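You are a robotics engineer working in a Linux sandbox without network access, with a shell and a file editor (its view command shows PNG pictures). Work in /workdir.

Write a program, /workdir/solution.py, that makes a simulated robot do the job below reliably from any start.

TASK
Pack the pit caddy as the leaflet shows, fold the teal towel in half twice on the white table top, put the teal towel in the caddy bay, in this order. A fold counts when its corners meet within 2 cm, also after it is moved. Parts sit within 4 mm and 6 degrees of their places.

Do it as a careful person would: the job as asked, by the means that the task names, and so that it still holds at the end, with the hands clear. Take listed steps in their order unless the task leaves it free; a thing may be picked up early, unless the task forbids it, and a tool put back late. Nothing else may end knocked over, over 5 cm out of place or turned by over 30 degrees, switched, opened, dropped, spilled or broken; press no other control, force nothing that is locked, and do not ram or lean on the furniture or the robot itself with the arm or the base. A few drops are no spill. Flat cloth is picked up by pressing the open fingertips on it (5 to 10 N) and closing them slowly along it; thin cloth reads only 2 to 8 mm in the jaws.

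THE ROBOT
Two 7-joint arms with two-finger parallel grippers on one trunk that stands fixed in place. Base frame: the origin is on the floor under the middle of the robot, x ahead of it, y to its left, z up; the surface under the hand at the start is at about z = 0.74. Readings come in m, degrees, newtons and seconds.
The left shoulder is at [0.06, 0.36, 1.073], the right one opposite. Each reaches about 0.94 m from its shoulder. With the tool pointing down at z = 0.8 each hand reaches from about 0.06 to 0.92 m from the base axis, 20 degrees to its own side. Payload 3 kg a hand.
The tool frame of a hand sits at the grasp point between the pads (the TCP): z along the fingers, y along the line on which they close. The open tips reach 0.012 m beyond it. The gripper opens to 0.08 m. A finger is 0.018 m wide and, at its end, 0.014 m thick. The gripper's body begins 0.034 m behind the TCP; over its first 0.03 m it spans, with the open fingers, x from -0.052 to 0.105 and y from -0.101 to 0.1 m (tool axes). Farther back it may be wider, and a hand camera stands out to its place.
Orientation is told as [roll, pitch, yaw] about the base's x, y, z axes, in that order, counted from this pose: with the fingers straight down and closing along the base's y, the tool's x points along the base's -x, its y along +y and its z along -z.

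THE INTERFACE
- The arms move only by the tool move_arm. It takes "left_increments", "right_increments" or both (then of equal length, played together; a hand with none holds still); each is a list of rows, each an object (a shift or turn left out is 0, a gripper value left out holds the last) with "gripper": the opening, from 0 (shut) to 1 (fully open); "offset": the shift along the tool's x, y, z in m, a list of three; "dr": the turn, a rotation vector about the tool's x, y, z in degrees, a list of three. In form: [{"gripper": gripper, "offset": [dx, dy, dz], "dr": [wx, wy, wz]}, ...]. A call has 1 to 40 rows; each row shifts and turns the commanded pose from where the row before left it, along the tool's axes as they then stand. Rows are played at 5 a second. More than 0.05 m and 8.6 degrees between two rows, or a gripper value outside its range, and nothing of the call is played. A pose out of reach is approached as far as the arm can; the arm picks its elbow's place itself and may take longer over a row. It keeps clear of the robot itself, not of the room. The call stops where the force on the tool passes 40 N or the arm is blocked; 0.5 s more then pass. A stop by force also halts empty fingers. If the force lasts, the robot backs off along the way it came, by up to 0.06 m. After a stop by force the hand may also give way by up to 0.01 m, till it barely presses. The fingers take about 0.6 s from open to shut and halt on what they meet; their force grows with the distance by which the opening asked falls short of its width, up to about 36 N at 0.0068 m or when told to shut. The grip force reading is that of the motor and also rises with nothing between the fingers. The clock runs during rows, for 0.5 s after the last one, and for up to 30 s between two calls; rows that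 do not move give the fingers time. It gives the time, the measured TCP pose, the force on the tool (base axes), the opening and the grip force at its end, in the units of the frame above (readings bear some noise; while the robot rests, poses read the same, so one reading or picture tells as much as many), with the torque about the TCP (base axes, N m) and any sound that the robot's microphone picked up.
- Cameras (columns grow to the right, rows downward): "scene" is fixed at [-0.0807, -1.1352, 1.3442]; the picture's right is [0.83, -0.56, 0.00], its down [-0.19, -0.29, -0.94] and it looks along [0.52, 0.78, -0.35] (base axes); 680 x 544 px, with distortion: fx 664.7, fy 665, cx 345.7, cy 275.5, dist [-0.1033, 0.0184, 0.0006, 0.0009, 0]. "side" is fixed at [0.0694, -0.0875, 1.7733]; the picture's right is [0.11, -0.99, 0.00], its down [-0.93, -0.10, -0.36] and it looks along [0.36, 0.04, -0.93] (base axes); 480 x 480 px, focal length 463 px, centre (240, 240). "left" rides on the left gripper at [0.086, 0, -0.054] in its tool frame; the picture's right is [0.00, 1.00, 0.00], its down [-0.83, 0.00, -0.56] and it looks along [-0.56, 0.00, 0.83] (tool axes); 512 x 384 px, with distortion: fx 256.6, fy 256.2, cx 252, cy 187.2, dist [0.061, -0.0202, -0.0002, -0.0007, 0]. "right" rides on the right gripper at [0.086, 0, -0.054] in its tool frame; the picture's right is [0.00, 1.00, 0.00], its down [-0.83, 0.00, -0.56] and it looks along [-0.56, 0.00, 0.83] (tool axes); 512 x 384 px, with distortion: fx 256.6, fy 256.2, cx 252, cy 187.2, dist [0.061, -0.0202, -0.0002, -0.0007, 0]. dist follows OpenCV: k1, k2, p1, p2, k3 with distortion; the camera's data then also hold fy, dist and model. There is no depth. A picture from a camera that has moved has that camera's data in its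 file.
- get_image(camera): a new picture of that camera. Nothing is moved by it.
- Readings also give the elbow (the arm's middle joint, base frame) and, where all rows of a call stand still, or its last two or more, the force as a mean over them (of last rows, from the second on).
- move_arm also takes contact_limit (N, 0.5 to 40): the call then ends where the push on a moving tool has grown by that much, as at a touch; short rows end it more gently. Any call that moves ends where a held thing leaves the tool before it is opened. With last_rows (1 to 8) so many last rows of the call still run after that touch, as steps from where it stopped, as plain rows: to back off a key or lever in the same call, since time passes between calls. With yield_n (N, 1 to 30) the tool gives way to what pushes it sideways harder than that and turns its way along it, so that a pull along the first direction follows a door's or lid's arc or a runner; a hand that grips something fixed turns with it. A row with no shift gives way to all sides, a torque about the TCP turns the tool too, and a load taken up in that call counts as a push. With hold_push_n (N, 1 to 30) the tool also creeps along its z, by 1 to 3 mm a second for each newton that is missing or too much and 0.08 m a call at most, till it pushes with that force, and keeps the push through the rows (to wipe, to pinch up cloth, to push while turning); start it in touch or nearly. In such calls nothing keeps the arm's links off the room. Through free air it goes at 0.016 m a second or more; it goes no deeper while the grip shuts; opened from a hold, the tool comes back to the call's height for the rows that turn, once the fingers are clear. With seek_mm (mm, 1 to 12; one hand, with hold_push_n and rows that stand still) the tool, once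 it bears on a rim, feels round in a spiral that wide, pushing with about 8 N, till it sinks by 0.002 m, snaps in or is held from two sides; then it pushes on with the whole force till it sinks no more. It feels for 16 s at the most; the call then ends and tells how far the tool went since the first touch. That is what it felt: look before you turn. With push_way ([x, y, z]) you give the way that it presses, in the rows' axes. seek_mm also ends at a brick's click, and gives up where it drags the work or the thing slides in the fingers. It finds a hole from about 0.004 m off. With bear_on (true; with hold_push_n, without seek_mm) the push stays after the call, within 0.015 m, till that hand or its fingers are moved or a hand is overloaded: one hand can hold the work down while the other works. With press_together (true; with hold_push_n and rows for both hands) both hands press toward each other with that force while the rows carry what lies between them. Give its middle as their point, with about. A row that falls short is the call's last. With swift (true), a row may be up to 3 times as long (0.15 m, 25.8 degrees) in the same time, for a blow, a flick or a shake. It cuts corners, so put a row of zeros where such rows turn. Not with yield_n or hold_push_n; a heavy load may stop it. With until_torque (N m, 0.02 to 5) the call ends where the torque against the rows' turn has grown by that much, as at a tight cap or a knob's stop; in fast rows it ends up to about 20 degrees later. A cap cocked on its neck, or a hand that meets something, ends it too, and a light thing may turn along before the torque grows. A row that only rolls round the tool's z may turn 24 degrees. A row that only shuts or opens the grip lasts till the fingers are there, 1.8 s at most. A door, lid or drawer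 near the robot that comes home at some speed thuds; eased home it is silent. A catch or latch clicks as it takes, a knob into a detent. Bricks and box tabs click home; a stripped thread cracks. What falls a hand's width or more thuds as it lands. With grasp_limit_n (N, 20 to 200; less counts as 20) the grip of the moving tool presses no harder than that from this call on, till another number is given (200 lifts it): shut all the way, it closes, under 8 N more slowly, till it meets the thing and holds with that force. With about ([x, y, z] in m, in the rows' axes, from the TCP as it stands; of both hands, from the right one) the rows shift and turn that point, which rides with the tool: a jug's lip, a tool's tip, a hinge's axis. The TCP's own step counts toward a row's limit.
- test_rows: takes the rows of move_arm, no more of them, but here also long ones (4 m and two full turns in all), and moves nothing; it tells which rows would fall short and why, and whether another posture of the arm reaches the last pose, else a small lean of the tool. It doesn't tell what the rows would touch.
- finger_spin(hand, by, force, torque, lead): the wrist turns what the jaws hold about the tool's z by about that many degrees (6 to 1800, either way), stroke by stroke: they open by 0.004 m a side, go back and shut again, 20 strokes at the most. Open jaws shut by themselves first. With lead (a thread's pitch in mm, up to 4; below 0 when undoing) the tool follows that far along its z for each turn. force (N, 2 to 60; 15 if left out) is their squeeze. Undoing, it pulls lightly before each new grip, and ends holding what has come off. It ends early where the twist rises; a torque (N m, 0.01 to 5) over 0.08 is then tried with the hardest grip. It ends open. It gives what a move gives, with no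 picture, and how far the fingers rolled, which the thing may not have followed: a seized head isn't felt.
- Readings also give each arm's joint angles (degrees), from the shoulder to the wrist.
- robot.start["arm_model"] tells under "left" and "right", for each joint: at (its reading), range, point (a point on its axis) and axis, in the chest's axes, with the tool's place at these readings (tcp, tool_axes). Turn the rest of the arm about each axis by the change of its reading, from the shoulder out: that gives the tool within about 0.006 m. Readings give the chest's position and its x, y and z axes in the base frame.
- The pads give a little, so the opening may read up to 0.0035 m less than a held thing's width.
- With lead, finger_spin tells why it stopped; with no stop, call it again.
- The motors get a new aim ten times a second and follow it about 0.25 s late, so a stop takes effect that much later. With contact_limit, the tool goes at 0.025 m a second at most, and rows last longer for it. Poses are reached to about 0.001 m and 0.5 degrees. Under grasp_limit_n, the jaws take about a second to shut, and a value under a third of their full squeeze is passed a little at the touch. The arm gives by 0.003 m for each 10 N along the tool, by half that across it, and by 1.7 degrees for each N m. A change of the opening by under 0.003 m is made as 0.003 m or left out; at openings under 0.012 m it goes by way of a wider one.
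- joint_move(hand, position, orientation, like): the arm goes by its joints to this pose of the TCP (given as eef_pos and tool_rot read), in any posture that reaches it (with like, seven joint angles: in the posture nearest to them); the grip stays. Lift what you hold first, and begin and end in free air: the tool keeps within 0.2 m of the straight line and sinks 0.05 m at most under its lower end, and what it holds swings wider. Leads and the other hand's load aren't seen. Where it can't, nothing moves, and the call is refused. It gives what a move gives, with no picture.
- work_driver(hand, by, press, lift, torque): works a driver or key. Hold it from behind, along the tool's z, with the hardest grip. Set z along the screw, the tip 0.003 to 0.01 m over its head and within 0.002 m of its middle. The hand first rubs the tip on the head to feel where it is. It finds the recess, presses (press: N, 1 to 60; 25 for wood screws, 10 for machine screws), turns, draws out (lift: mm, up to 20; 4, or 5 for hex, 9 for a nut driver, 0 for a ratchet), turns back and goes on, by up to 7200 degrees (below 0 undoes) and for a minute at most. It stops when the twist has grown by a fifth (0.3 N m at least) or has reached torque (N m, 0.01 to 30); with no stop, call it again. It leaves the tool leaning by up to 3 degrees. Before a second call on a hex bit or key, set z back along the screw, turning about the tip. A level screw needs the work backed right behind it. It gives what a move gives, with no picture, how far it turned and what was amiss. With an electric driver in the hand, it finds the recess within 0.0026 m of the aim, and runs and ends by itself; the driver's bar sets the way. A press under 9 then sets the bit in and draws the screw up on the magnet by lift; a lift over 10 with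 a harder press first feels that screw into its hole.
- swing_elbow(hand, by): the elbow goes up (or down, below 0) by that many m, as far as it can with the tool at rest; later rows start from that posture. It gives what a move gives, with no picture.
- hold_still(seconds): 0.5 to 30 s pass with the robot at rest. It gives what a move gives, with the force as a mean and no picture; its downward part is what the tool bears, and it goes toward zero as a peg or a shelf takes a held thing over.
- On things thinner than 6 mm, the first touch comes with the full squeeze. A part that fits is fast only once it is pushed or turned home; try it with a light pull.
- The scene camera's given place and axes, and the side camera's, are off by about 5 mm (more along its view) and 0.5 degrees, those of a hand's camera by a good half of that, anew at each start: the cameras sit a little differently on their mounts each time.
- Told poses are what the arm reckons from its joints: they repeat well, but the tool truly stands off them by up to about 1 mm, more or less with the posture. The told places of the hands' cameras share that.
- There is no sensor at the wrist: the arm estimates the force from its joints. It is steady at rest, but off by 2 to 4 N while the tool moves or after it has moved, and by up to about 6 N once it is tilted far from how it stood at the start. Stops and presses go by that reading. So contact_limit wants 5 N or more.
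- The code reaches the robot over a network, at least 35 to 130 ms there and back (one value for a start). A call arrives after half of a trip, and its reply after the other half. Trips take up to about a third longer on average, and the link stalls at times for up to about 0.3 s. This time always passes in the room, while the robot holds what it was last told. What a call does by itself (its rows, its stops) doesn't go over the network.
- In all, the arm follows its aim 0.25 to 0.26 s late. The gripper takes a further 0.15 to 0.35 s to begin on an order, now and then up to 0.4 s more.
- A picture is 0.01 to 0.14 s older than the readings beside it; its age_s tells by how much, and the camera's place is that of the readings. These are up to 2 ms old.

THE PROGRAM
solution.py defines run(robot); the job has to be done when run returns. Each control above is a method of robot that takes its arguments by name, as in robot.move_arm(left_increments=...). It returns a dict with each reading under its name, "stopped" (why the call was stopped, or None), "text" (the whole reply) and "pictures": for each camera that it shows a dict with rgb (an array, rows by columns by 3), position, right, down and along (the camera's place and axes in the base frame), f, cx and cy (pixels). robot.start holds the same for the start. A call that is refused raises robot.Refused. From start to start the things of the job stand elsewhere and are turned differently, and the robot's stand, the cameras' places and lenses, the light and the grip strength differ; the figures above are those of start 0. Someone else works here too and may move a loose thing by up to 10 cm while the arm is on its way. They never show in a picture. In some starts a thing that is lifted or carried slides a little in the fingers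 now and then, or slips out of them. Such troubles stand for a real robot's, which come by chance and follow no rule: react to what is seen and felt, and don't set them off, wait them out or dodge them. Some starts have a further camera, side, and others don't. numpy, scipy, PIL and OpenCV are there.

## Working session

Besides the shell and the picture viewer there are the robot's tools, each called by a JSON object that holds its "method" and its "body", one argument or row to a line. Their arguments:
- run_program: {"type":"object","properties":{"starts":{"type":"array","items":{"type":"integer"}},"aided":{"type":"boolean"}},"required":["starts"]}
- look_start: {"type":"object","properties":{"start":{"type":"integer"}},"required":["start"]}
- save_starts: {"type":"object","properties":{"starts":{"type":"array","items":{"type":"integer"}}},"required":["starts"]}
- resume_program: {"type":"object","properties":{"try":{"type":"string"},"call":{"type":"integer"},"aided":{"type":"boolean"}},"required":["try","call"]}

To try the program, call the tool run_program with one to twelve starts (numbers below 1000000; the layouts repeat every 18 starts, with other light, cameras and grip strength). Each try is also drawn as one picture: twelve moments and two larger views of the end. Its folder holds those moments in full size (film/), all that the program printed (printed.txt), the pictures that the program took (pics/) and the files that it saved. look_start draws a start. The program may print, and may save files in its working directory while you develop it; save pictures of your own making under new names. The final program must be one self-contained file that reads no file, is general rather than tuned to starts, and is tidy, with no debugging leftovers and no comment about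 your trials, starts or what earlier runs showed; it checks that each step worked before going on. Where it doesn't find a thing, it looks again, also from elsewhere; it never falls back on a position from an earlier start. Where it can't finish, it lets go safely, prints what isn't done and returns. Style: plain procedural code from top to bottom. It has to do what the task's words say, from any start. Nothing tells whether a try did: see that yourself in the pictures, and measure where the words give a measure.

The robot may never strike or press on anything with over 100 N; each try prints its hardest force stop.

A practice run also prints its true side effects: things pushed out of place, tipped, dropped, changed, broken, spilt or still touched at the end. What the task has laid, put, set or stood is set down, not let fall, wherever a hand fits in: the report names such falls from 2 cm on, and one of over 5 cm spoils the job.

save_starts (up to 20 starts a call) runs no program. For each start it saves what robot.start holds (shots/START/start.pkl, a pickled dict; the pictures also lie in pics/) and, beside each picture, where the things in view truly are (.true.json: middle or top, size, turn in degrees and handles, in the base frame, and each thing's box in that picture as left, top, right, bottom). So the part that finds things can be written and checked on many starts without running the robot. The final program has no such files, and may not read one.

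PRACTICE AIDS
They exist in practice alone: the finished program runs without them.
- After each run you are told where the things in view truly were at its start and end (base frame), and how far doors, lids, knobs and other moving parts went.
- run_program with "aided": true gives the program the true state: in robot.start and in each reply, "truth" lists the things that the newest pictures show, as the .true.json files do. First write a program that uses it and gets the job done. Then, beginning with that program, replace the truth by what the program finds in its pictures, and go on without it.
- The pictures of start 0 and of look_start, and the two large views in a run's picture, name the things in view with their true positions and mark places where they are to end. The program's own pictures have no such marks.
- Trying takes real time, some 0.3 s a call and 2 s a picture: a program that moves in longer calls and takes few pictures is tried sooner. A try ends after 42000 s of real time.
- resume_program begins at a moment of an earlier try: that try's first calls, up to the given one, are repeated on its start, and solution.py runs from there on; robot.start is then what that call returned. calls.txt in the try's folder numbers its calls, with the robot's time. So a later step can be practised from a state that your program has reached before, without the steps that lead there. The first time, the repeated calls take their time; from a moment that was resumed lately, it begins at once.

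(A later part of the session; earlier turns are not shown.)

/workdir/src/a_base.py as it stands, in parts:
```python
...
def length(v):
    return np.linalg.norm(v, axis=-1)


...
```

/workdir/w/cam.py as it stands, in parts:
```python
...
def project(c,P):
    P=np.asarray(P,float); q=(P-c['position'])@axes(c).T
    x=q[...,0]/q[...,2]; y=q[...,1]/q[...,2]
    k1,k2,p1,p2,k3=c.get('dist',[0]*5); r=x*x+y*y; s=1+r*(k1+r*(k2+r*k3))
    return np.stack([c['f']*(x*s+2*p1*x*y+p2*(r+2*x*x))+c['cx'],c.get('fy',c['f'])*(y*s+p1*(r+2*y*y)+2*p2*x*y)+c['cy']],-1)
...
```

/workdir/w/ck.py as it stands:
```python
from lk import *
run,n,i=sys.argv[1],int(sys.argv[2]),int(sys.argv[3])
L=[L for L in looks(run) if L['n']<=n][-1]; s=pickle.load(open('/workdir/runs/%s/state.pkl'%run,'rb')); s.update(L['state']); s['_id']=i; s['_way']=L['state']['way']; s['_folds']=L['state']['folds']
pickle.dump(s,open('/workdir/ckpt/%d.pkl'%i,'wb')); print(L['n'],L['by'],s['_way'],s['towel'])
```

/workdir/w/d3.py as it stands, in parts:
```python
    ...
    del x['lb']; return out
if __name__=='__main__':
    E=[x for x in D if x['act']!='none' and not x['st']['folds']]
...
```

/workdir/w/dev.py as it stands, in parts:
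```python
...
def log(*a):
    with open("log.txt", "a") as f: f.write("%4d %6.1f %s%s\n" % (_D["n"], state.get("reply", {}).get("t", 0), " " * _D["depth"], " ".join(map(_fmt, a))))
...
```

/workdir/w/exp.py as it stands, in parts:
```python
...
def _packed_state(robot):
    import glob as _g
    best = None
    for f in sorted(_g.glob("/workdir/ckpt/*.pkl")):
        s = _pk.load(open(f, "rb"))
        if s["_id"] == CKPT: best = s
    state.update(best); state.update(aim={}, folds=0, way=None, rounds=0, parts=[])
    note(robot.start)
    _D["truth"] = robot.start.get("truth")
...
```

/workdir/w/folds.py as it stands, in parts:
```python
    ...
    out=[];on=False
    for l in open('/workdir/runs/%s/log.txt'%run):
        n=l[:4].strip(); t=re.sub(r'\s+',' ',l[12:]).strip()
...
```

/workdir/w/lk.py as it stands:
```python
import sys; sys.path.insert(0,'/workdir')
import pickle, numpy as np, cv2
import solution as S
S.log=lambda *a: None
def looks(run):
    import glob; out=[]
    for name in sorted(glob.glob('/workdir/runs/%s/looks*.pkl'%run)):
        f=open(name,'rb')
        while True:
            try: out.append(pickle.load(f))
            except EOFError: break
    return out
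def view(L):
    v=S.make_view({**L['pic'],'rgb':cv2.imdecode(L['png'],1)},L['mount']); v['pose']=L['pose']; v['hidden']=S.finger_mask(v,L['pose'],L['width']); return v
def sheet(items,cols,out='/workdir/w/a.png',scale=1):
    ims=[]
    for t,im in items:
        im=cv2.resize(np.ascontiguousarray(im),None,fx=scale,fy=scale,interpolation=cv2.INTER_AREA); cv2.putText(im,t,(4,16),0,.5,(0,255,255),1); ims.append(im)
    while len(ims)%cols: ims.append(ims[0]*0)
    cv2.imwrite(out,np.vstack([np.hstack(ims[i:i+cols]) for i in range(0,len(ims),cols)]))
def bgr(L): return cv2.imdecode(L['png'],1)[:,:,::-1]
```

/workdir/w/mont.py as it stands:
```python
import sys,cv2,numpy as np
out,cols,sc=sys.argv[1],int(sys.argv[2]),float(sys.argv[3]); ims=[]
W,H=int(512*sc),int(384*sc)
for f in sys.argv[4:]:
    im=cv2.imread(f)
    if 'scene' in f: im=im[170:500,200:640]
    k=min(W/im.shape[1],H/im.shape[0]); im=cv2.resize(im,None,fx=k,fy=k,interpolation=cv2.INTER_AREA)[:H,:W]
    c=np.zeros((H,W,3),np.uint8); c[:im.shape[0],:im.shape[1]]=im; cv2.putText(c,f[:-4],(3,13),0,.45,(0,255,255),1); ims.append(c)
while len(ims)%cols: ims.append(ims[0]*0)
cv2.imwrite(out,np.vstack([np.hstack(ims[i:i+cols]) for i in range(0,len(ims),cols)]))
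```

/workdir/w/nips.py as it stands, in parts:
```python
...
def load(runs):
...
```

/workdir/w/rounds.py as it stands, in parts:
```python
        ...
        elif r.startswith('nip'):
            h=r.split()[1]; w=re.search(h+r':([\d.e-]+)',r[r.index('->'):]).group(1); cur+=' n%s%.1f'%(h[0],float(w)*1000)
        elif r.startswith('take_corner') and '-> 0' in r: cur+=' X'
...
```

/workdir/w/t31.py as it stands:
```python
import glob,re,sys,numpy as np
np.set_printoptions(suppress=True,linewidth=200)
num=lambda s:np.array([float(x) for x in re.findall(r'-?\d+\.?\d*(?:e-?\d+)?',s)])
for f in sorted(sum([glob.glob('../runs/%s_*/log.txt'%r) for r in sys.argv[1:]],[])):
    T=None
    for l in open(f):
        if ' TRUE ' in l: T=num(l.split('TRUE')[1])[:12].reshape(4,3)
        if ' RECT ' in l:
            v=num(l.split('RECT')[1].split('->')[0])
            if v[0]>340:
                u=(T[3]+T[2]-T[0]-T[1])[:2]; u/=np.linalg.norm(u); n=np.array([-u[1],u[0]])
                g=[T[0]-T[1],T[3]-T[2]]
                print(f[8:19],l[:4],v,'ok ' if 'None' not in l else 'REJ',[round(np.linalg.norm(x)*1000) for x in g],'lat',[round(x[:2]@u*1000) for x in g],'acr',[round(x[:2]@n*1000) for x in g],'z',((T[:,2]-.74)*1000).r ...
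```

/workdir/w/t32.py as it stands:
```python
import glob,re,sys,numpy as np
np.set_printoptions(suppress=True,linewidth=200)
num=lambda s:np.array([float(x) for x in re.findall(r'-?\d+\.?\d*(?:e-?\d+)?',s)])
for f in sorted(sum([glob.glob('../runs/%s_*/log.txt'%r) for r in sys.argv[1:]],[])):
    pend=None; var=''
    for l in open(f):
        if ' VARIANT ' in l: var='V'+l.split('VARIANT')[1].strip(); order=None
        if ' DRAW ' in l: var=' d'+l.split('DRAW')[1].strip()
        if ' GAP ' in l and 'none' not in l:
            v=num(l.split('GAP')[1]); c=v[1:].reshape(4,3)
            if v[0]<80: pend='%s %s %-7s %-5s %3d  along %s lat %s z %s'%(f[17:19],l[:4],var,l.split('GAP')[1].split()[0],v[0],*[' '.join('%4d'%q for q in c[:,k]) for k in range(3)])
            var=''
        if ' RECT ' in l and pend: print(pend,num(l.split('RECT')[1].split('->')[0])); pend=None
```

```bash
cd /workdir/w; cat seq.py | head -40; python3 seq.py 097; python3 t31.py 097; python3 t32.py 097
```

```text
import sys,re,glob,numpy as np
def arr(s): return np.array([float(x) for x in re.findall(r'-?\d+\.?\d*(?:e-?\d+)?',s)])
for d in sorted(sum((glob.glob('/workdir/runs/%s*'%a) for a in sys.argv[1:]),[])):
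    out=[];tc=None;last=None
    for l in open(d+'/log.txt'):
        w=l.split()
        if len(w)<3: continue
        if w[2]=='TRUE':
            tc=arr(l[l.index('['):l.index(']')]).reshape(4,3)
            if last=='F':
                out[-1]+='(%d,%d)'%tuple(1000*np.linalg.norm(tc[[0,2]]-tc[[1,3]],axis=1)); last=None
        elif w[2]=='HANG':
            m=re.search(r'\[\[(.*?)\], ([\d.]+)',l); n=len(m[1].split(',')) if m[1] else 0
            if out and out[-1]=='l': out[-1]='%d'%(100*float(m[2])) if n==2 else 'one' if n else 'lost'
        elif w[2]=='>' and w[3]=='lift_towel': out.append('l')
        elif w[2]=='>' and w[3]=='fold_along': out.append('F'); last='F'
        elif w[2]=='fold_along' and 'False' in l: out[-1]='f!'; last=None
        elif w[2]=='VARIANT': out.append('X'+w[3])
        elif w[2]=='fold_across' and 'False' in l: out[-1]='x!'
        elif w[2]=='RIDGE': out[-1]+='%s[%s]'%(w[3][0],','.join('%.1f'%(1000*x) for x in arr(w[5])[::1 if w[3]=='left' else -1]))
        elif w[2]=='>' and w[3]=='give_up': out.append('giveup')
        elif w[2]=='GAP': out.append('%s%s'%(w[3][0].upper(),w[4]))
        elif w[2]=='draw_packet' and 'False' in l: out.append('d!')
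        elif w[2]=='STOWED': out.append('|')
    print(d[-11:],' '.join(out))
097_start50 one 32 F giveup(228,226) 36 F(7,17) one 15 23 28 34 f! 35 32 f! 35 F(21,12)l[4.2,4.5] T17 T25 B22 | one 29 33 31 31 31 29 31 32
097_start51 35 34 F(7,3)l[3.2,4.8] T14 T8 B6 | one 19 31 36 33 F(32,52) 36 37 37 35 35 F(26,13)l[3.2,4.6] T41 | l 15 15 one one 20 30
097_start52 one l 33 21 31 32 30 32 37 34 F(5,10)r[4.5,4.2] T25 T21 B22 | one 30 29 f! 36 F(20,23) 37 35 36 40 33 31 36
097_start53 one one 41 37 39 23 34 F(9,5)l[3.2,4.3] giveup 25 27 33 F giveup(145,142) 36 F(22,9)l[4.1,4.6] T35 T20 B17 | one 42 31 16 45 21 32 17
097_start54 one 40 19 one 26 one 43 45 22 30 l 35 40 F(33,18)l[3.9,3.9] T46 | 13 one 30 21 37 35 33 F(30,14)l[3.3,4.5] giveup
097_start55 26 32 32 33 36 F(3,3)l[2.9,4.4] T18 T30 B34 | one 23 36 32 33 43 28 one 34 20 29 37 36 35 l 37 35
097_start56 one 28 35 F(4,5)l[3.4,7.0] T12 T11 B9 | one 27 21 34 F(6,31)l[3.7,11.8] T145 | 15 20 15 29 30 30 36 34 F(2,21)l[4.1,5.0] T30 T28 B27 |
097_start57 one 27 34 25 37 37 38 F(3,36)l[3.0,5.1] T28 T28 B26 | one 29 29 29 23 34 f! 35 32 f! 36 34 F(41,36) 36 35 34 35
097_start58 one one 30 F(6,21)l[2.9,4.6] T19 T17 B12 | one 23 39 17 31 F(9,9)l[4.4,6.6] T26 T19 B12 | one 30 33 40 35 F(8,27)l[2.9,4.6] T26 T31 B35 | one 27 39 21 28
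097_start59 one 34 28 32 F(6,17)l[4.6,4.1] T26 T22 B65 | one 31 31 26 27 27 33 32 33 34 34 34 34 40 32 35 31 31
097_start60 20 l l 32 27 27 27 34 x! 34 F(43,38) 38 F(43,49) 35 37 35 39 F(17,12)l[2.8,3.1] T69 | 16 38 20 31 29
097_start61 
097_start50  556 [388.  133.  400.  133.   10.9] REJ [8, 18] lat [-6, -11] acr [-5, -3] z [ 1.  1.  1. 15.]
097_start50  814 [396.  132.  396.  137.    8.3] ok  [22, 13] lat [-18, -1] acr [0, -4] z [ 1. 13. 14.  2.]
097_start51  566 [391.  134.  392.  135.    5.6] ok  [8, 3] lat [1, -2] acr [8, 2] z [1. 2. 1. 2.]
097_start51  819 [392.  145.  392.  150.    5.7] REJ [33, 52] lat [3, -28] acr [-32, -43] z [ 3. 10. 12.  2.]
097_start51  990 [395. 132. 394. 131.   7.] ok  [26, 13] lat [-25, -3] acr [6, -4] z [10.  9. 13.  1.]
097_start52  681 [387.  134.  397.  136.    5.9] ok  [6, 10] lat [-4, -3] acr [4, 4] z [ 1.  1. 19. 10.]
097_start52  910 [393.  137.  391.  132.   18.3] REJ [21, 23] lat [-15, -6] acr [2, 3] z [ 7. 21. 23.  1.]
097_start53  749 [395.  133.  395.  132.    9.2] ok  [10, 5] lat [-7, -3] acr [6, 4] z [1. 4. 1. 1.]
097_start53  993 [392.  137.  396.  135.    7.8] ok  [23, 9] lat [-5, -9] acr [1, -3] z [23.  1.  1.  2.]
097_start54  940 [397.  129.  397.  131.    9.1] ok  [34, 19] lat [-25, -10] acr [-23, -3] z [ 1.  1.  7. 23.]
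097_start54 1237 [391.  133.  392.  134.    8.7] ok  [31, 15] lat [-21, -12] acr [-22, -4] z [ 7.  1.  6. 14.]
097_start55 1082 [390.  128.  395.  135.    7.9] ok  [3, 3] lat [-2, -3] acr [2, 1] z [ 1.  1. 14. 12.]
097_start56  525 [395.  134.  396.  131.    4.1] ok  [4, 6] lat [-2, -5] acr [3, 3] z [3. 1. 1. 2.]
097_start56  788 [394. 130. 400. 132.   7.] ok  [6, 31] lat [-2, -14] acr [6, 28] z [ 1.  3. 15. 13.]
097_start56 1141 [391.  133.  399.  128.    8.5] ok  [2, 21] lat [-2, 0] acr [0, -7] z [ 3.  4. 21.  1.]
097_start57  689 [387.  135.  395.  134.    7.7] ok  [3, 36] lat [-1, -19] acr [-1, -25] z [ 8. 11. 18.  1.]
097_start57 1099 [384. 136. 394. 127.  14.] REJ [42, 36] lat [-6, -11] acr [13, 26] z [ 2. 41. 32. 10.]
097_start58  537 [395.  134.  396.  134.    6.3] ok  [6, 21] lat [-2, -21] acr [6, -2] z [1. 1. 1. 3.]
097_start58  825 [390.  131.  397.  135.    5.5] ok  [9, 10] lat [-4, -10] acr [-5, -1] z [8. 1. 4. 4.]
097_start58 1103 [401.  131.  394.  133.    7.4] ok  [9, 28] lat [-5, -22] acr [5, -5] z [ 8.  3.  9. 26.]
097_start59  580 [391.  132.  394.  136.    7.3] ok  [6, 17] lat [-2, -10] acr [6, 12] z [ 1.  1.  9. 17.]
097_start60  790 [391.  134.  395.  135.    9.5] ok  [15, 4] lat [-1, -1] acr [14, -4] z [1. 6. 6. 5.]
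097_start60  852 [397.  150.  391.  150.    7.2] REJ [43, 38] lat [-2, -1] acr [-43, -38] z [4. 1. 1. 3.]
097_start60  910 [393.  138.  389.  126.   11.5] REJ [43, 49] lat [-4, 1] acr [42, 49] z [10.  1.  1.  4.]
097_start60 1062 [394.  136.  395.  132.    7.8] ok  [18, 12] lat [-7, -7] acr [11, 0] z [13.  1.  1. 11.]
50  855         table  17  along   -5    3    6   -4 lat    1   -3    5   -2 z    2   16    1    1 [196.  137.  203.  136.    3.6]
50  881  d175   table  25  along   -8    7    5   -4 lat    0  -12    9    3 z    6   14    1    2 [196.  139.  202.  137.    4.1]
50  905  d85    bay    22  along   -4    7    2   -4 lat    2  -12    6    4 z   10   17    5    7 [202.  139.  202.  138.    2.7]
51  592         table  14  along    8   -2   -6   -1 lat   -1    3   -1   -2 z    1    1    3    4 [200. 140. 198. 137.   3.]
51  615  d175   table   8  along    4   -3   -3    2 lat   -2    3    0   -1 z    1    1    4    5 [200.  138.  197.  138.    2.1]
51  639  d85    bay     6  along    1   -2   -2    2 lat   -2    2   -1    1 z    5    6    8   10 [203.  140.  202.  140.    2.3]
51 1016         table  41  along   -7   22   -8   -7 lat    6    9  -10   -5 z    4    4   24    1 [199.  149.  205.  138.    8.3]
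52  717         table  25  along   -3    8    0   -6 lat    0   -4    7   -2 z    4    1   21   16 [197. 146. 203. 134.   8.]
52  741  d175   table  21  along   -3    5    3   -4 lat    2    1    3   -5 z    6    1   22   17 [199. 139. 198. 135.   3.]
52  765  d85    bay    22  along   -1    0    2   -1 lat    3    2   -1   -4 z   12    6   28   20 [201. 141. 201. 138.   2.]
53 1025         table  35  along   -5   -7  -12   23 lat   -1   -3    2    2 z   32   10   10   13 [197.  142.  202.  138.    3.6]
53 1045  d140   table  20  along   -1   -3   -8   11 lat   -3   -3    4    1 z   18    1    2    2 [197.  143.  199.  138.    3.7]
53 1071  d85    bay    17  along    2    0   -3    0 lat   -3   -4    3    3 z   23    7    8    7 [203.  146.  203.  139.    4.5]
54  967         table  46  along   -8    3   -9   14 lat   -3   29  -10  -16 z   13    7    7    1 [200.  141.  205.  137.    5.9]
55 1112         table  18  along   -3   -2    7   -2 lat   -5   -7    7    6 z    1    2    1    1 [202.  145.  199.  137.    8.2]
55 1138  d175   table  30  along   -2   -7   18   -8 lat    1    2   -7    4 z    1    4    9    1 [199.  151.  193.  141.   16.1]
55 1160  d85    bay    34  along   -3   -5   12   -5 lat    5    8  -22    9 z    6   10    5    5 [200.  161.  207.  136.   15.8]
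56  558         table  12  along    6   -3   -4    1 lat    3    6   -4   -5 z    1    1    3    6 [198.  147.  201.  137.    8.3]
56  586  d175   table  11  along    5   -4   -3    1 lat    2    5   -4   -3 z    1    1    3    7 [200.  144.  199.  138.    5.2]
56  611  d85    bay     9  along    4   -1   -2    0 lat    1    4   -4   -2 z    5    5    8   11 [203.  144.  203.  139.    3.8]
56 1174         table  30  along    1   12   -6   -7 lat   -1   -4    2    3 z    1    1   24    1 [199.  139.  201.  137.    4.1]
56 1205  d140   table  28  along    0    7   -2   -5 lat   -1   -5    4    3 z    1    1   26    2 [199. 139. 200. 137.   5.]
56 1230  d85    bay    27  along    2    1    0   -4 lat   -3   -4    4    2 z    7    5   31    9 [202.  142.  203.  138.    3.4]
57  725         table  28  along   -8   -4    4    8 lat    7   -1    8  -14 z   14   16    1    5 [200.  136.  197.  138.    2.8]
57  750  d175   table  28  along   -8   -4    0   12 lat    5   -2    7  -11 z   14   17    1    5 [201.  137.  197.  138.    3.5]
57  774  d85    bay    26  along   -4   -1   -3    8 lat    9   -5    8  -12 z   17   22    5   10 [203.  140.  203.  139.    2.5]
58  568         table  19  along    6   -6   -5    6 lat   -2   10   -3   -5 z    1    1    1    4 [203.  143.  196.  138.    5.7]
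58  588  d160   table  17  along    6   -4   -4    3 lat   -3   10   -3   -5 z    1    1    1    3 [202. 142. 198. 138.   4.]
58  614  d85    bay    12  along    4   -3   -2    0 lat   -2    8   -3   -2 z    5    5    5    7 [204.  143.  201.  138.    3.4]
58  850         table  26  along  -11   -3    0   14 lat    1    2   -4    1 z    7    1    1    1 [200.  140.  194.  137.    4.4]
58  869  d175   table  19  along   -6   -3   -1   10 lat    1    1   -2   -1 z   10    1    1    1 [198.  138.  196.  137.    3.7]
58  893  d85    bay    12  along   -2   -1    0    3 lat    2    0   -3    0 z   16    8    6    5 [201.  140.  202.  139.    2.9]
58 1135         table  26  along    1    4  -12    6 lat   -2    2   -2    3 z    1    3    8   26 [200.  137.  199.  139.    4.8]
58 1156  d160   table  31  along    0   -2   -8    9 lat   -5    0   -1    7 z    1    3   14   28 [199.  136.  199.  138.    2.5]
58 1186  d85    bay    35  along   -2   -5   -6   12 lat   -5   -3   -1   10 z    5    6   17   34 [204.  139.  201.  138.    3.7]
59  611         table  26  along   -9   -3   15   -3 lat    3    3   -8    3 z    1    4    1    1 [203.  142.  200.  137.    7.1]
59  630  d140   table  22  along   -7   -1   12   -4 lat    3    3   -8    2 z    2    5    1    1 [201.  142.  199.  137.    7.6]
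59  656  d85    bay    65  along  -16   43   -9  -17 lat   -2    9   -7   -1 z    8   30    5    7 [199.  139.  206.  140.    4.1]
60 1099         table  69  along  -16  -18   -7   41 lat   -6  -11   -7   25 z   14    1    1    2 [211.  166.  200.  140.   26.1]
```

```bash
cd /workdir/w; ls ../runs/097_start59/s*_see.png | wc -l; python3 mont.py a.png 5 0.72 $(ls ../runs/097_start59/s*_see.png | tail -n +11 | head -15)
```

```text
34
```

View /workdir/w/a.png

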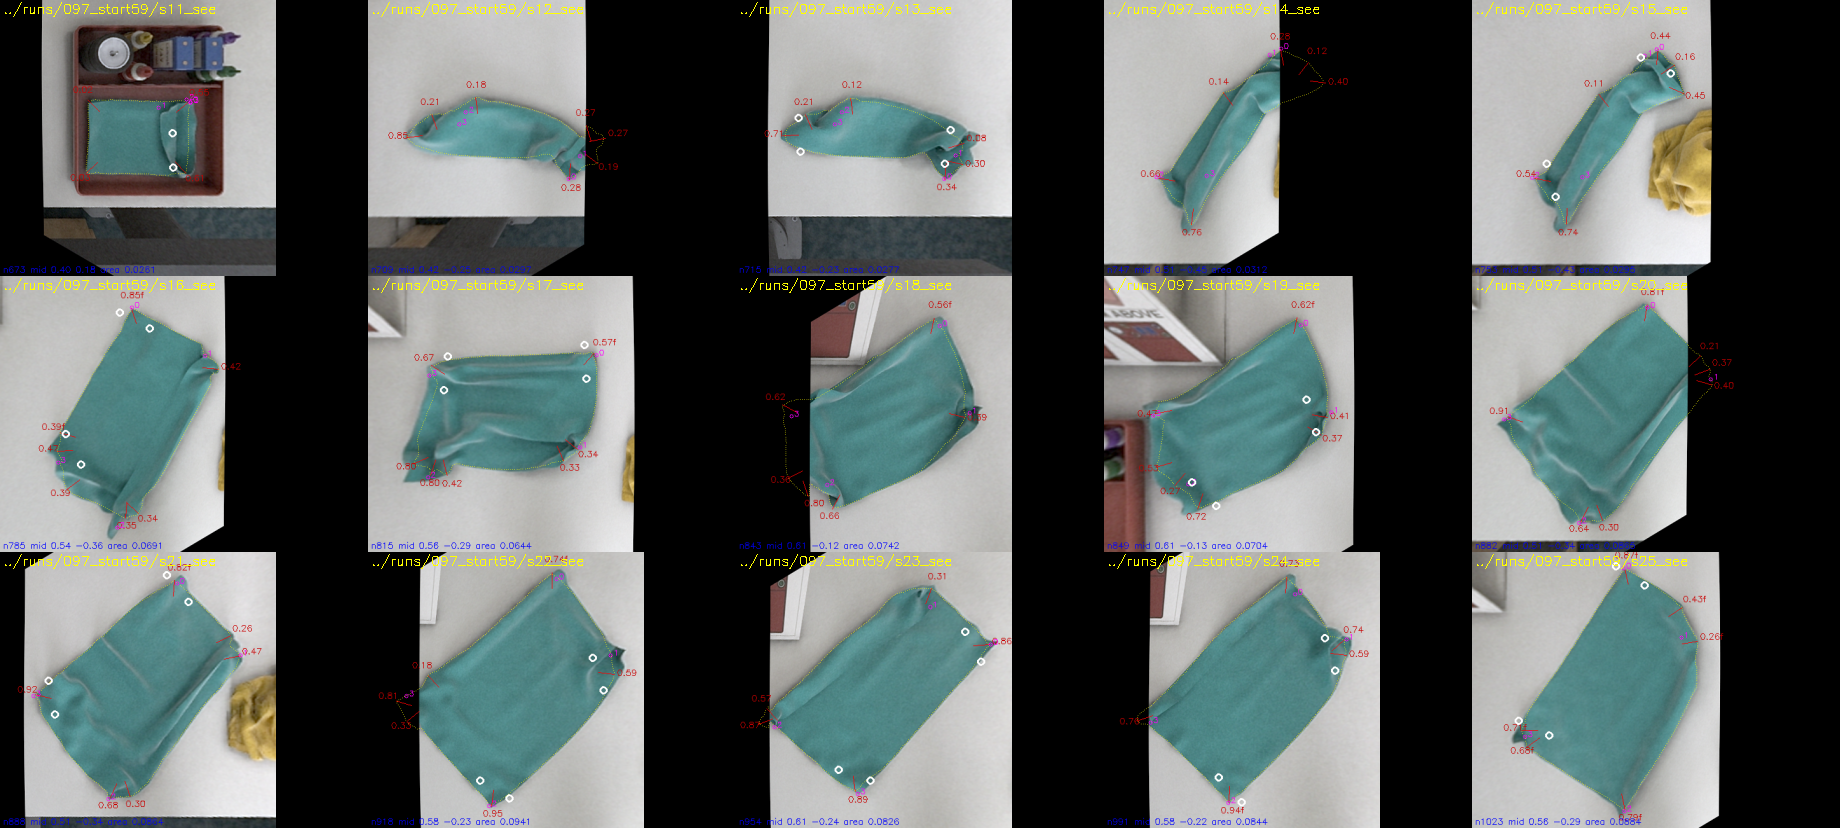

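```bash
cd /workdir/w; cat > see.py <<'E'
# montage of the last see-picture of each round: see.py RUN first count [cols scale]
import sys,re,cv2,numpy as np
def rounds(run):
    k=0;out=[];cur=None
    for l in open('/workdir/runs/%s/log.txt'%run):
        w=l.split()
        if len(w)<3: continue
        if w[2]=='TRUE': k+=1;cur=k
        if cur and w[2]=='>' and w[3] in('lift_towel','fold_along','fold_across'): out.append([cur,w[3][:9]]);cur=None
        if w[2]=='HANG' and out: m=re.search(r'\], ([\d.]+)\] (.*)',l); out[-1][1]='%d %s'%(100*float(m[1]),','.join('%.1f'%(1000*float(x)) for x in re.findall(r':([\d.e-]+)',m[2])))
    return out
if __name__=='__main__':
    ims=[]
    for a in sys.argv[1:]:
        run,f,c=a.split(':'); run=run.replace('_','_start')
        for k,t in rounds(run)[int(f):int(f)+int(c)]:
            im=cv2.imread('/workdir/runs/%s/s%02d_see.png'%(run,k)); im=cv2.resize(im,None,fx=.7,fy=.7,interpolation=cv2.INTER_AREA); cv2.putText(im,run[-2:]+' '+t,(4,14),0,.5,(0,140,255),2); ims.append(im)
    while len(ims)%6: ims.append(ims[0]*0)
    cv2.imwrite('a.png',np.vstack([np.hstack(ims[i:i+6]) for i in range(0,len(ims),6)]))
E
python3 see.py 097_52:4:7 097_55:1:5 097_57:2:6
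```

```text
(no output)
```

View /workdir/w/a.png

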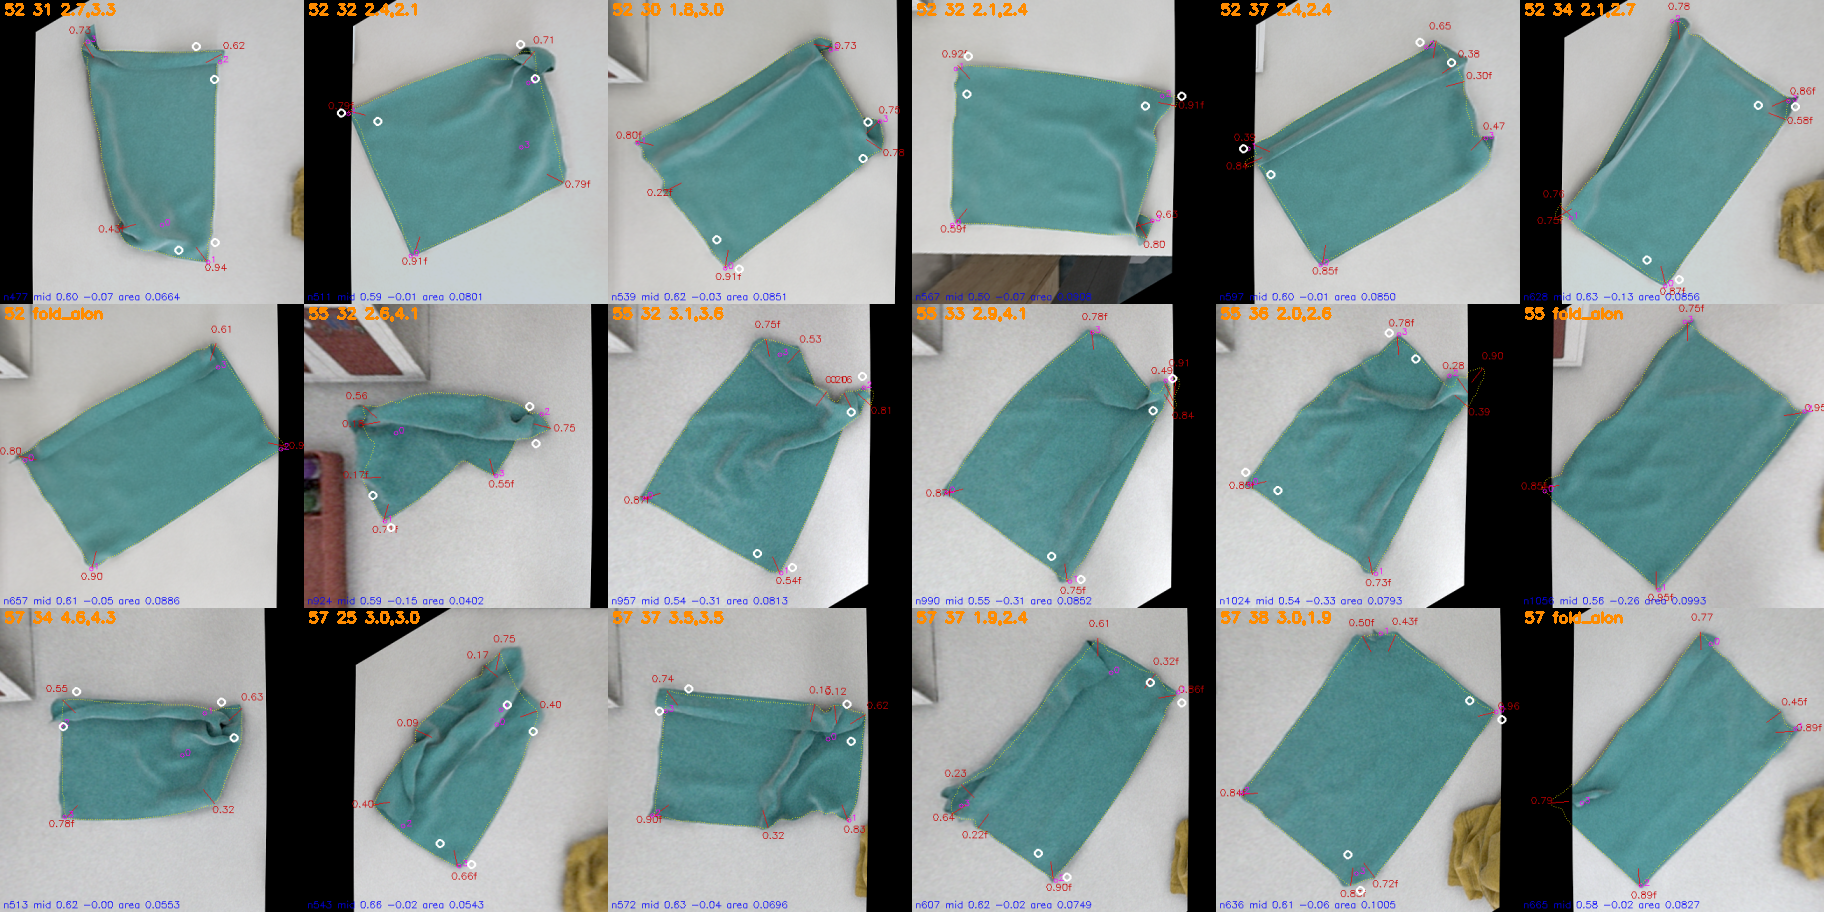

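```bash
cd /workdir/w; cat > t34.py <<'E'
from lk import *
import glob
out=[]
for d in sorted(glob.glob('/workdir/runs/09[67]_*')):
    run=d.split('/')[-1]
    for L in looks(run):
        if L['by'] in('strip_pics','near_pics') or (L['by']=='look_from' and L['state']['folds']==2): L['run']=run; out.append(L)
pickle.dump(out,open('near.pkl','wb')); print(len(out))
E
python3 t34.py; cat > t35.py <<'E'
from lk import *
N=pickle.load(open('near.pkl','rb')); items=[]
for L in N:
    if L['by']!='strip_pics': continue
    v=view(L); c=np.array([t for t in L['truth'] if 'towel' in t['name']][0]['own_corners']); k=np.argsort(S.length(c[:,:2]-v['at'][:2]))[:2]; g=S.length(c[k[0]]-c[k[1]])
    if g<.0165: continue
    u=S.project(v,c[k].mean(0)[None])[0]; im=cv2.getRectSubPix(np.ascontiguousarray(bgr(L)),(170,170),tuple(map(float,u))); im=cv2.resize(im,None,fx=1.5,fy=1.5,interpolation=cv2.INTER_CUBIC)
    for p in S.project(v,c[k]): cv2.circle(im,tuple(np.int32((p-u+85)*1.5).tolist()),2,(255,0,255),-1)
    items.append(('%s g%d z%d,%d'%(L['run'][-2:],g*1000,*((c[k,2]-.74)*1000)),im))
print(len(items)); sheet(items[:21],7)
E
python3 t35.py
```

```text
179
10
```

View /workdir/w/a.png

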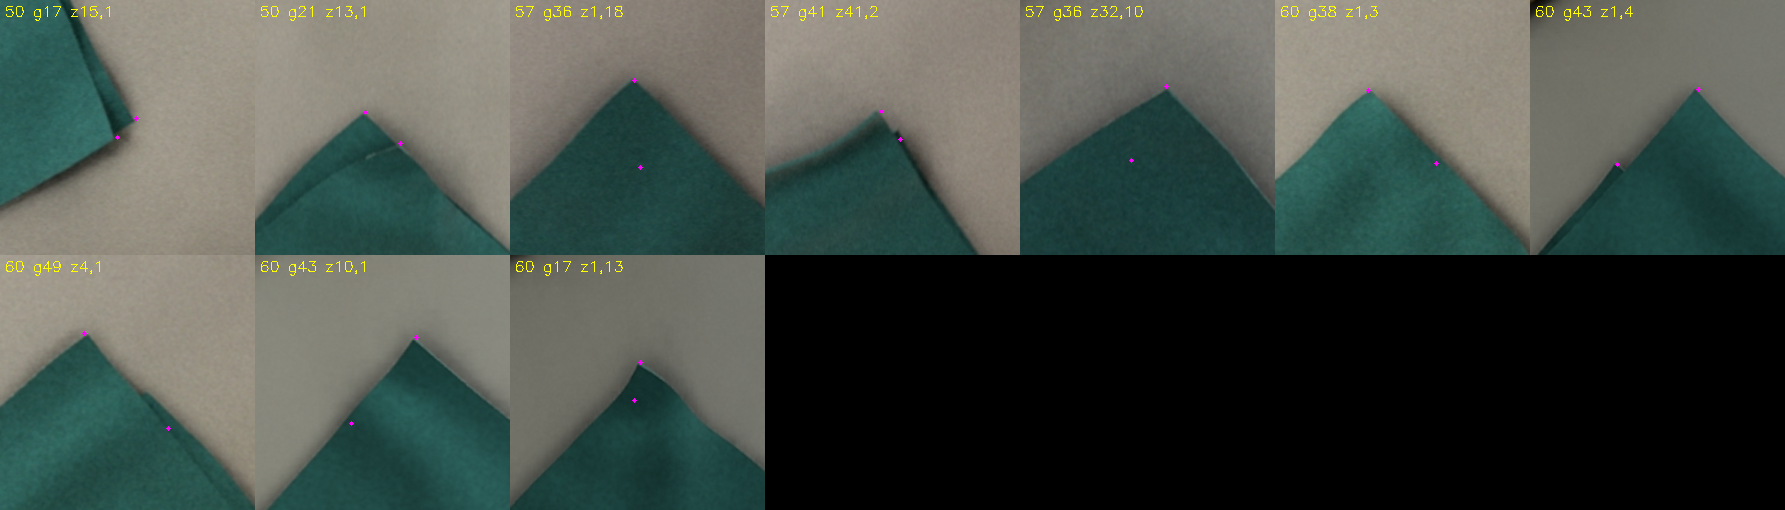

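```bash
cd /workdir/w; cat e0.py | cut -c1-220; sed -i 's/folds=0, way=None/folds=0, way=np.zeros(2)/' exp.py; python3 ck.py 097_start52 539 197; grep -c BLOCK ../runs/097_*/log.txt | tr '\n' ' '; for s in 50 53; do awk '/> fold_along/{p=1} p&&n++<400' ../runs/097_start$s/log.txt | grep -B9 -m1 '> give_up' | cut -c1-230 | sed 's/  */ /g'; echo; done
```

```text
def tc(robot):
    robot.get_image(camera="scene"); return truth_corners()
def gaps(robot, tag):
    c = tc(robot); w = state["way"]; f = lambda d: np.round(np.r_[d[:2] @ w, d[:2] @ left_of(w), d[2]] * 1000).astype(int)
    print(tag, _D["n"], "1-0", f(c[1] - c[0]), "2-3", f(c[2] - c[3]), "3-0", f(c[3] - c[0]), "z", np.round((c[:, 2] - .74) * 1000).astype(int), list(state["width"].values())); log("TC", tag, c.ravel(), state["aim"]); ret
def pics(robot, tag, hands=HANDS):
    for h in hands: hsnap(robot, h, tag)
def slide_on(robot, h, spot, yaw, way, push=3, pitch=-15, opening=0, step=.003):
    p = fingertips_down(spot, wrist_yaw(h, spot, yaw)[0], pitch)
    move(robot, {h: [raised(p, .04)]}, opening=opening); trust_readings(h); move(robot, {h: [raised(p, .006)]})
    n = max(int(length(way) / step), 1)
    note(robot.move_arm(**{h + "_increments": [{}] * 5 + [{"offset": (np.r_[way, 0] / n @ tool_axes(p)).tolist()}] * n + [{}]}, hold_push_n=push, push_way=(-UP @ tool_axes(p)).tolist()), exact=[h])
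    move(robot, {h: [raised(state["aim"][h], 0.05)]})
def scoop_at(h, edge, inward, yaw, W=.045, out=.007, roll=0, pitch=-15):
    yaw = wrist_yaw(h, edge, yaw)[0]
    pose = fingertips_down(edge + inward * (W / 2 - out), yaw, pitch)
    pose[2] += np.radians(abs(roll)) * (W / 2 + FINGERTIP[2]); pose[3] = roll * np.sign(direction(yaw + 90) @ inward)
    return pose
def rel(robot, tag, first, way=None):
    """corners relative to the ridge hand: along travel, toward the loop hand, up"""
    c = tc(robot); P = state["pose"]; a = unit((P[first] - P[OTHER[first]])[:2]); t = left_of(a) * _D.get("sgn", 1); d = c - P[OTHER[first]][:3]
    q = np.round(np.c_[d[:, :2] @ t, d[:, :2] @ a, d[:, 2]] * 1000).astype(int)
    print("%-7s" % tag, _D["n"], *q, "g%.0f" % (1000 * length(c[:, None] - c).max()), list(state["width"].values())); return c
def crop(robot, tag, at, half=75):
    v = make_view(robot.get_image(camera="scene")["pictures"]["scene"]); u, w = project(v, np.array([at]))[0].astype(int)
    save_img(tag, cv2.resize(v["raw"][max(w - half, 0):w + half, max(u - half * 4 // 3, 0):u + half * 4 // 3, ::-1], (512, 384), interpolation=cv2.INTER_CUBIC))
def tab(robot, tag):
    loop, outward = _D["frame"]; c = tc(robot); d = c[:, :2] - loop; q = np.round(np.c_[d @ left_of(outward), d @ outward, c[:, 2] - .74] * 1000).astype(int)
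    print("%-7s" % tag, _D["n"], *q, "len", q[0, 0] - q[3, 0], q[1, 0] - q[2, 0], list(state["width"].values())); return c
def cross_poses(first, m, n, outward, pitch=-15):
    return {first: fingertips_down(m, wrist_yaw(first, m, heading(-outward))[0], pitch), OTHER[first]: fingertips_down(n, wrist_yaw(OTHER[first], n, heading(outward))[0], pitch)}
def finish(robot, first, hang=.17):
    aims = state["aim"]; lift(robot, HANDS, hang + .05); rel(robot, "hang", first); pics(robot, "hang"); crop(robot, "hang", state["aim"][first][:3] - [0, 0, .08])
    w = reach_lay(robot, packet_lays([[aims[hand][4]] for hand in HANDS], length((aims["left"] - aims["right"])[:2]))); rel(robot, "start", first)
    for k in ([0], [1, 2]):
        move(robot, {h: w[h][k] for h in HANDS}, step=.014); rel(robot, "sweep", first); crop(robot, "sweep", state["aim"][first][:3] - [0, .06, .04])
    leave_cloth(robot, HANDS); rel(robot, "left", first); pics(robot, "left")
def press_jaws(robot, hands, w0, w1, lead=3, push=NIP_PUSH, rate=.005):
    n = int(np.ceil(abs(w1 - w0) / rate - .1))
    rows = [{}] * lead + [{"gripper": float(w / .08)} for w in np.linspace(w0, w1, n + 1)[1:]] + [{}]
    down = unit(sum(-UP @ tool_axes(state["aim"][h]) for h in hands))
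    r = robot.move_arm(**{h + "_increments": rows for h in hands}, hold_push_n=push, push_way=down.tolist(), grasp_limit_n=200); note(r, exact=hands); return r["stopped"]
def up(robot, by, hands=HANDS, **k): return move(robot, {h: [raised(state["aim"][h], by)] for h in hands}, **k)
def variant():
    k = int(open("/workdir/w/variant").read()); print("VARIANT", k); return k
def unpinch(robot, over=.008, to=.055, push=4):
    way = np.r_[state["way"], 0, 0, 0, 0]
    move(robot, {h: [state["aim"][h] - over * way - .008 * np.eye(6)[2]] for h in HANDS}, step=.005)
    n = 7; rows = {}
    for h in HANDS:
        s = np.sign(tool_axes(state["aim"][h])[:2, 1] @ state["way"]); ws = np.linspace(.013, to, n)
        rows[h + "_increments"] = [{}] * 3 + [{"gripper": float(w / .08), "offset": [0, float(s * d / 2), 0]} for w, d in zip(ws, np.diff(np.r_[.002, ws]))]
    down = unit(sum(-UP @ tool_axes(state["aim"][h]) for h in HANDS))
    note(robot.move_arm(**rows, hold_push_n=push, push_way=down.tolist()), exact=HANDS); up(robot, .06, step=.02)
def flat_corners(o):
    c, stray = rectangle_of(o); s = length(np.roll(c, -1, 0) - c); log("FLAT", (s * 1000).round(), stray)
    return c if stray < .025 and np.abs(s - [TOWEL_LONG, TOWEL_SHORT] * 2).max() < .04 else None
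def centre_lift(robot, o, W=.045, pitch=-15, less=.004):
    e = clean_edge(o, state["way"])
    if e is None: return False
    first, second = e; inward = left_of(unit(second - first)); ends = dict(zip(HANDS, sorted(e, key=lambda end: -end[1]))); across = unit(ends["left"] - ends["right"]); onward = np.sign(-left_of(across) @ inward)
    def pose_at(hand, edge, pitch):
        spot = edge - SIDE[hand] * across * 0.012
        return fingertips_down(spot, wrist_yaw(hand, spot, heading(across) - 90 - 90 * SIDE[hand])[0], pitch)
    depth = TOWEL_SHORT / 2 - less
    for pitches in ((pitch, pitch), (12, pitch), (pitch, 12), (12, 12)):
        poses = {h: pose_at(h, ends[h] + depth * inward, p) for h, p in zip(HANDS, pitches)}
        if free_hands(poses.values(), obstacles()) and all(can_nip(h, p) for h, p in poses.items()) and can_approach(robot, poses): break
    else: return False
    move(robot, approach(poses), opening=W)
    for h, p in zip(HANDS, pitches):
        view, outward = look(robot, h), SIDE[h] * across
        edge, base = edge_near(view, ends[h] + depth * inward, outward), edge_near(view, ends[h] - 0.03 * outward, -inward)
        if edge is None or base is None: return False
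        poses[h] = pose_at(h, edge + 0.7 * inward * ((base - ends[h]) @ inward), p)
    state["way"] = inward; c0 = gaps(robot, "flat")
    if not nip(robot, poses): leave_cloth(robot, HANDS); return True
    c1 = tc(robot); print("moved", np.round(1000 * (c1 - c0)[:, :2] @ inward), pitches)
    lift(robot, HANDS, .185); spacing = pull_taut(robot, TOWEL_LONG); gaps(robot, "hang")
    course = sweep_course(TOWEL_SHORT / 2 - 0.02, 0.012); frames, costs = free_frames(np.arange(-20, 21, 10), [onward], course[-1, 0], TOWEL_LONG + 0.02); costs += 2 * length(frames[:, :2] - travel(frames) * .1 - HANDIES
    ways = reach_lay(robot, rate_lays(frames, costs, HANDS, spacing, course, [[p] for p in pitches]))
    if not ways: give_up(robot); return True
    move(robot, ways, step=.014); leave_cloth(robot, HANDS); gaps(robot, "CENTRE"); state.update(folds=1, towel=state["towel"] - 0.05 * state["way"]); return True
def double_pinch(robot, loop, outward, W=.045, a_in=0.0, b_in=0.002, pitch=-24):
    first = min(HANDS, key=lambda h: ridge_effort(h, loop, outward)); second = OTHER[first]; _D["frame"] = loop, outward; print(first, loop, outward, ridge_effort(first, loop, outward))
    hem = loop - .142 * outward
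    print(move(robot, approach(cross_poses(first, loop + .01 * outward, hem - .01 * outward, outward, pitch), .17), opening=W))
    loop = edge_near(hsnap(robot, first, "near"), loop, outward); hem = edge_near(hsnap(robot, second, "near"), hem, -outward); _D["frame"] = loop, outward; tab(robot, "strip"); print("width", length(loop - hem))
    nip(robot, cross_poses(first, loop - a_in * outward, hem + b_in * outward, outward, pitch)); tab(robot, "pinch"); pics(robot, "pinch")
    up(robot, .03, step=.01); tab(robot, "up"); pics(robot, "up", [second])
    finish(robot, first)
def clamp_nip(robot, first, poses, W):
    move(robot, {h: [raised(p, .03)] for h, p in poses.items()}, step=.03); trust_readings(*HANDS)
    print(move(robot, {h: [raised(p, .005)] for h, p in poses.items()}, contact_limit=8))
    n = int(np.ceil(W / .005 - .1)); rows = [{}] * 3 + [{"gripper": float(w / .08)} for w in np.linspace(W, 0, n + 1)[1:]] + [{}]
    down = unit(sum(-UP @ tool_axes(p) for p in poses.values()))
    r = robot.move_arm(**{first + "_increments": rows, OTHER[first] + "_increments": [{}] * len(rows)}, hold_push_n=NIP_PUSH, push_way=down.tolist(), grasp_limit_n=200); note(r, exact=HANDS); print(r["stopped"])
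def level_and_lay(robot, first, outward, slope, back):
    second = OTHER[first]; pivot, pose = state["aim"][first], state["aim"][second]
    tilt = Rotation.from_rotvec(np.r_[left_of(outward), 0] * slope, degrees=True).as_matrix()
    level = pose_from(pivot[:3] + tilt @ (pose[:3] - pivot[:3]), tilt @ tool_axes(pose)); level[5] = pose[5]
    print(move(robot, {first: [pivot + [0, 0, .14, 0, back, 0]], second: [raised(level, 0.14)]}, step=0.015), pivot.round(3), level.round(3))
    aims = state["aim"]; rel(robot, "hang", first); pics(robot, "hang", [second])
    w = reach_lay(robot, packet_lays([[aims[hand][4]] for hand in HANDS], length((aims["left"] - aims["right"])[:2]))); rel(robot, "start", first)
    move(robot, w, step=.014); crop(robot, "sweep", state["aim"][first][:3] - [0, .06, .04])
    leave_cloth(robot, HANDS); rel(robot, "left", first); pics(robot, "left", [second])
def pk(robot, tag, outward):
    c = tc(robot); d = c[:, :2] - c[:, :2].mean(0)
    print("%-6s" % tag, _D["n"], *np.round(np.c_[d @ left_of(outward), d @ outward, c[:, 2] - .74] * 1000).astype(int), "g%.0f" % (1000 * length(c[:, None] - c).max()), list(state["width"].values())); return c
def dress(robot, W=.03, out=.0095, roll=7, inset=.018):
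    o, _ = see_towel(robot); c, stray = rectangle_of(o); t = tc(robot)[:, :2].mean(0); print((length(np.roll(c, -1, 0) - c) * 1000).round(), stray)
    e = max((c[:2], c[2:]), key=lambda e: length(e.mean(0) - t)); inward = left_of(unit(e[1] - e[0])); ends = dict(zip(HANDS, sorted(e, key=lambda p: -p[1]))); across = unit(ends["left"] - ends["right"])
    pk(robot, "before", -inward)
    spots = {h: ends[h] - SIDE[h] * across * inset for h in HANDS}
    pose = lambda h: scoop_at(h, spots[h], inward, heading(across) - 90 - 90 * SIDE[h], W, out, roll)
    print(move(robot, approach({h: pose(h) for h in HANDS}), opening=W))
    for h in HANDS: spots[h] = edge_near(hsnap(robot, h, "near"), spots[h] - SIDE[h] * across * .01, -inward) + SIDE[h] * across * .01
    nip(robot, {h: pose(h) for h in HANDS}, inward); pk(robot, "scoop", -inward)
    lift(robot, HANDS, .18); spacing = pull_taut(robot, length((state["aim"]["left"] - state["aim"]["right"])[:2]) + .012); pk(robot, "hang", -inward); pics(robot, "hang"); crop(robot, "hang", state["aim"]["right"][:3] -
    course = sweep_course(TOWEL_SHORT / 2 - 0.018, 0.012); frames, costs = free_frames([-10, 0, 10], [np.sign(-inward[0])], course[-1, 0], .22); costs += 2 * length(frames[:, :2] - travel(frames) * .07 - HANDIEST + [0, .
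    ways = reach_lay(robot, rate_lays(frames, costs, HANDS, spacing, course, [[-15], [-15]]))
    move(robot, ways, step=.014); leave_cloth(robot, HANDS); pk(robot, "laid", state["way"]); pics(robot, "laid", ["right"]); state["towel"] = state["towel"] - .06 * state["way"]
539 see_towel [0.866 0.5  ] [ 0.5892 -0.0415]
../runs/097_start50/log.txt:0 ../runs/097_start51/log.txt:0 ../runs/097_start52/log.txt:0 ../runs/097_start53/log.txt:0 ../runs/097_start54/log.txt:3 ../runs/097_start55/log.txt:0 ../runs/097_start56/log.txt:0 ../runs/097_start57/log.txt:0 ../runs/097_start58/log.txt:1 ../runs/097_start59/log.txt:0 ../runs/097_start60/log.txt:0 ../runs/097_start61/log.txt:0  482 783.9 > fold_along [0.4541 0.1815] [ 0.4829 -0.2048]
 483 783.9 in_reach -> True 
 485 788.2 edge_near view485l [0.5892 0.1916] [-0.0745 0.9972] -> [0.589 0.1941] 
 485 788.2 edge_near view485l [0.4563 0.1516] [-0.9972 -0.0745] -> [0.4558 0.1516] 
 486 788.2 edge_near view486r [ 0.6181 -0.1947] [ 0.0745 -0.9972] -> [ 0.6181 -0.1947] 
 486 788.2 edge_near view486r [ 0.4807 -0.1749] [-0.9972 -0.0745] -> [ 0.4822 -0.1747] 
 488 790.0 move None [] [l, [0.5892 0.1889 0.7584], [ 0.9 0.7 -0.4], 0.0448] [r, [ 0.6179 -0.1772 0.7591], [ 0. -2.2 2.2], 0.0451]
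 489 791.6 move None [] [l, [0.5898 0.1894 0.7556], [0.8 1.2 6.2], 0.0025, [-0.1 0.08 0.18], [ 0. 11.8 -85.5]] [r, [ 0.6179 -0.1765 0.7561], [-0.1 -1.7 5.6], 0, [-0.06 -0.08 0.06], [ -0.2 -15. 94.2]]
 490 797.2 nip {left:[ 0.5891 0.1884 0.7536 0. 12. -85.7293],right:[ 0.6178 -0.1771 0.7539 0. -15. 94.2707]} -> False {left:0.0022,right:0} 
 490 797.2 > give_up 

 766 1126.4 short: left hand would fall short: row 4 (row 4: the arm would meet the other arm; short by 0.009 m and 4.0 degrees; another posture of t
 766 1126.4 in_reach -> False 
 767 1126.4 short: left hand would fall short: row 4, 5 (row 4: the arm would meet the other arm; short by 0.033 m and 10.0 degrees; another posture 
 767 1126.4 in_reach -> False 
 768 1126.4 short: left hand would fall short: row 4, 5 (row 4: the arm would meet the other arm; short by 0.063 m and 32.0 degrees; another posture 
 768 1126.4 in_reach -> False 
 769 1126.4 short: left hand would fall short: row 3, 4, 5 (row 3: the arm would meet the other arm; short by 0.034 m and 14.0 degrees; another postu
 769 1126.4 in_reach -> False 
 769 1126.4 reach_lay -> None [0.5 0.866] [ 0.57 -0.17 0.95 -0.38 -11.38 -119.3 ] [ 0.52 -0.27 0.92 -0.5 -26.2 60.2 ] 
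 769 1126.4 > give_up 
```

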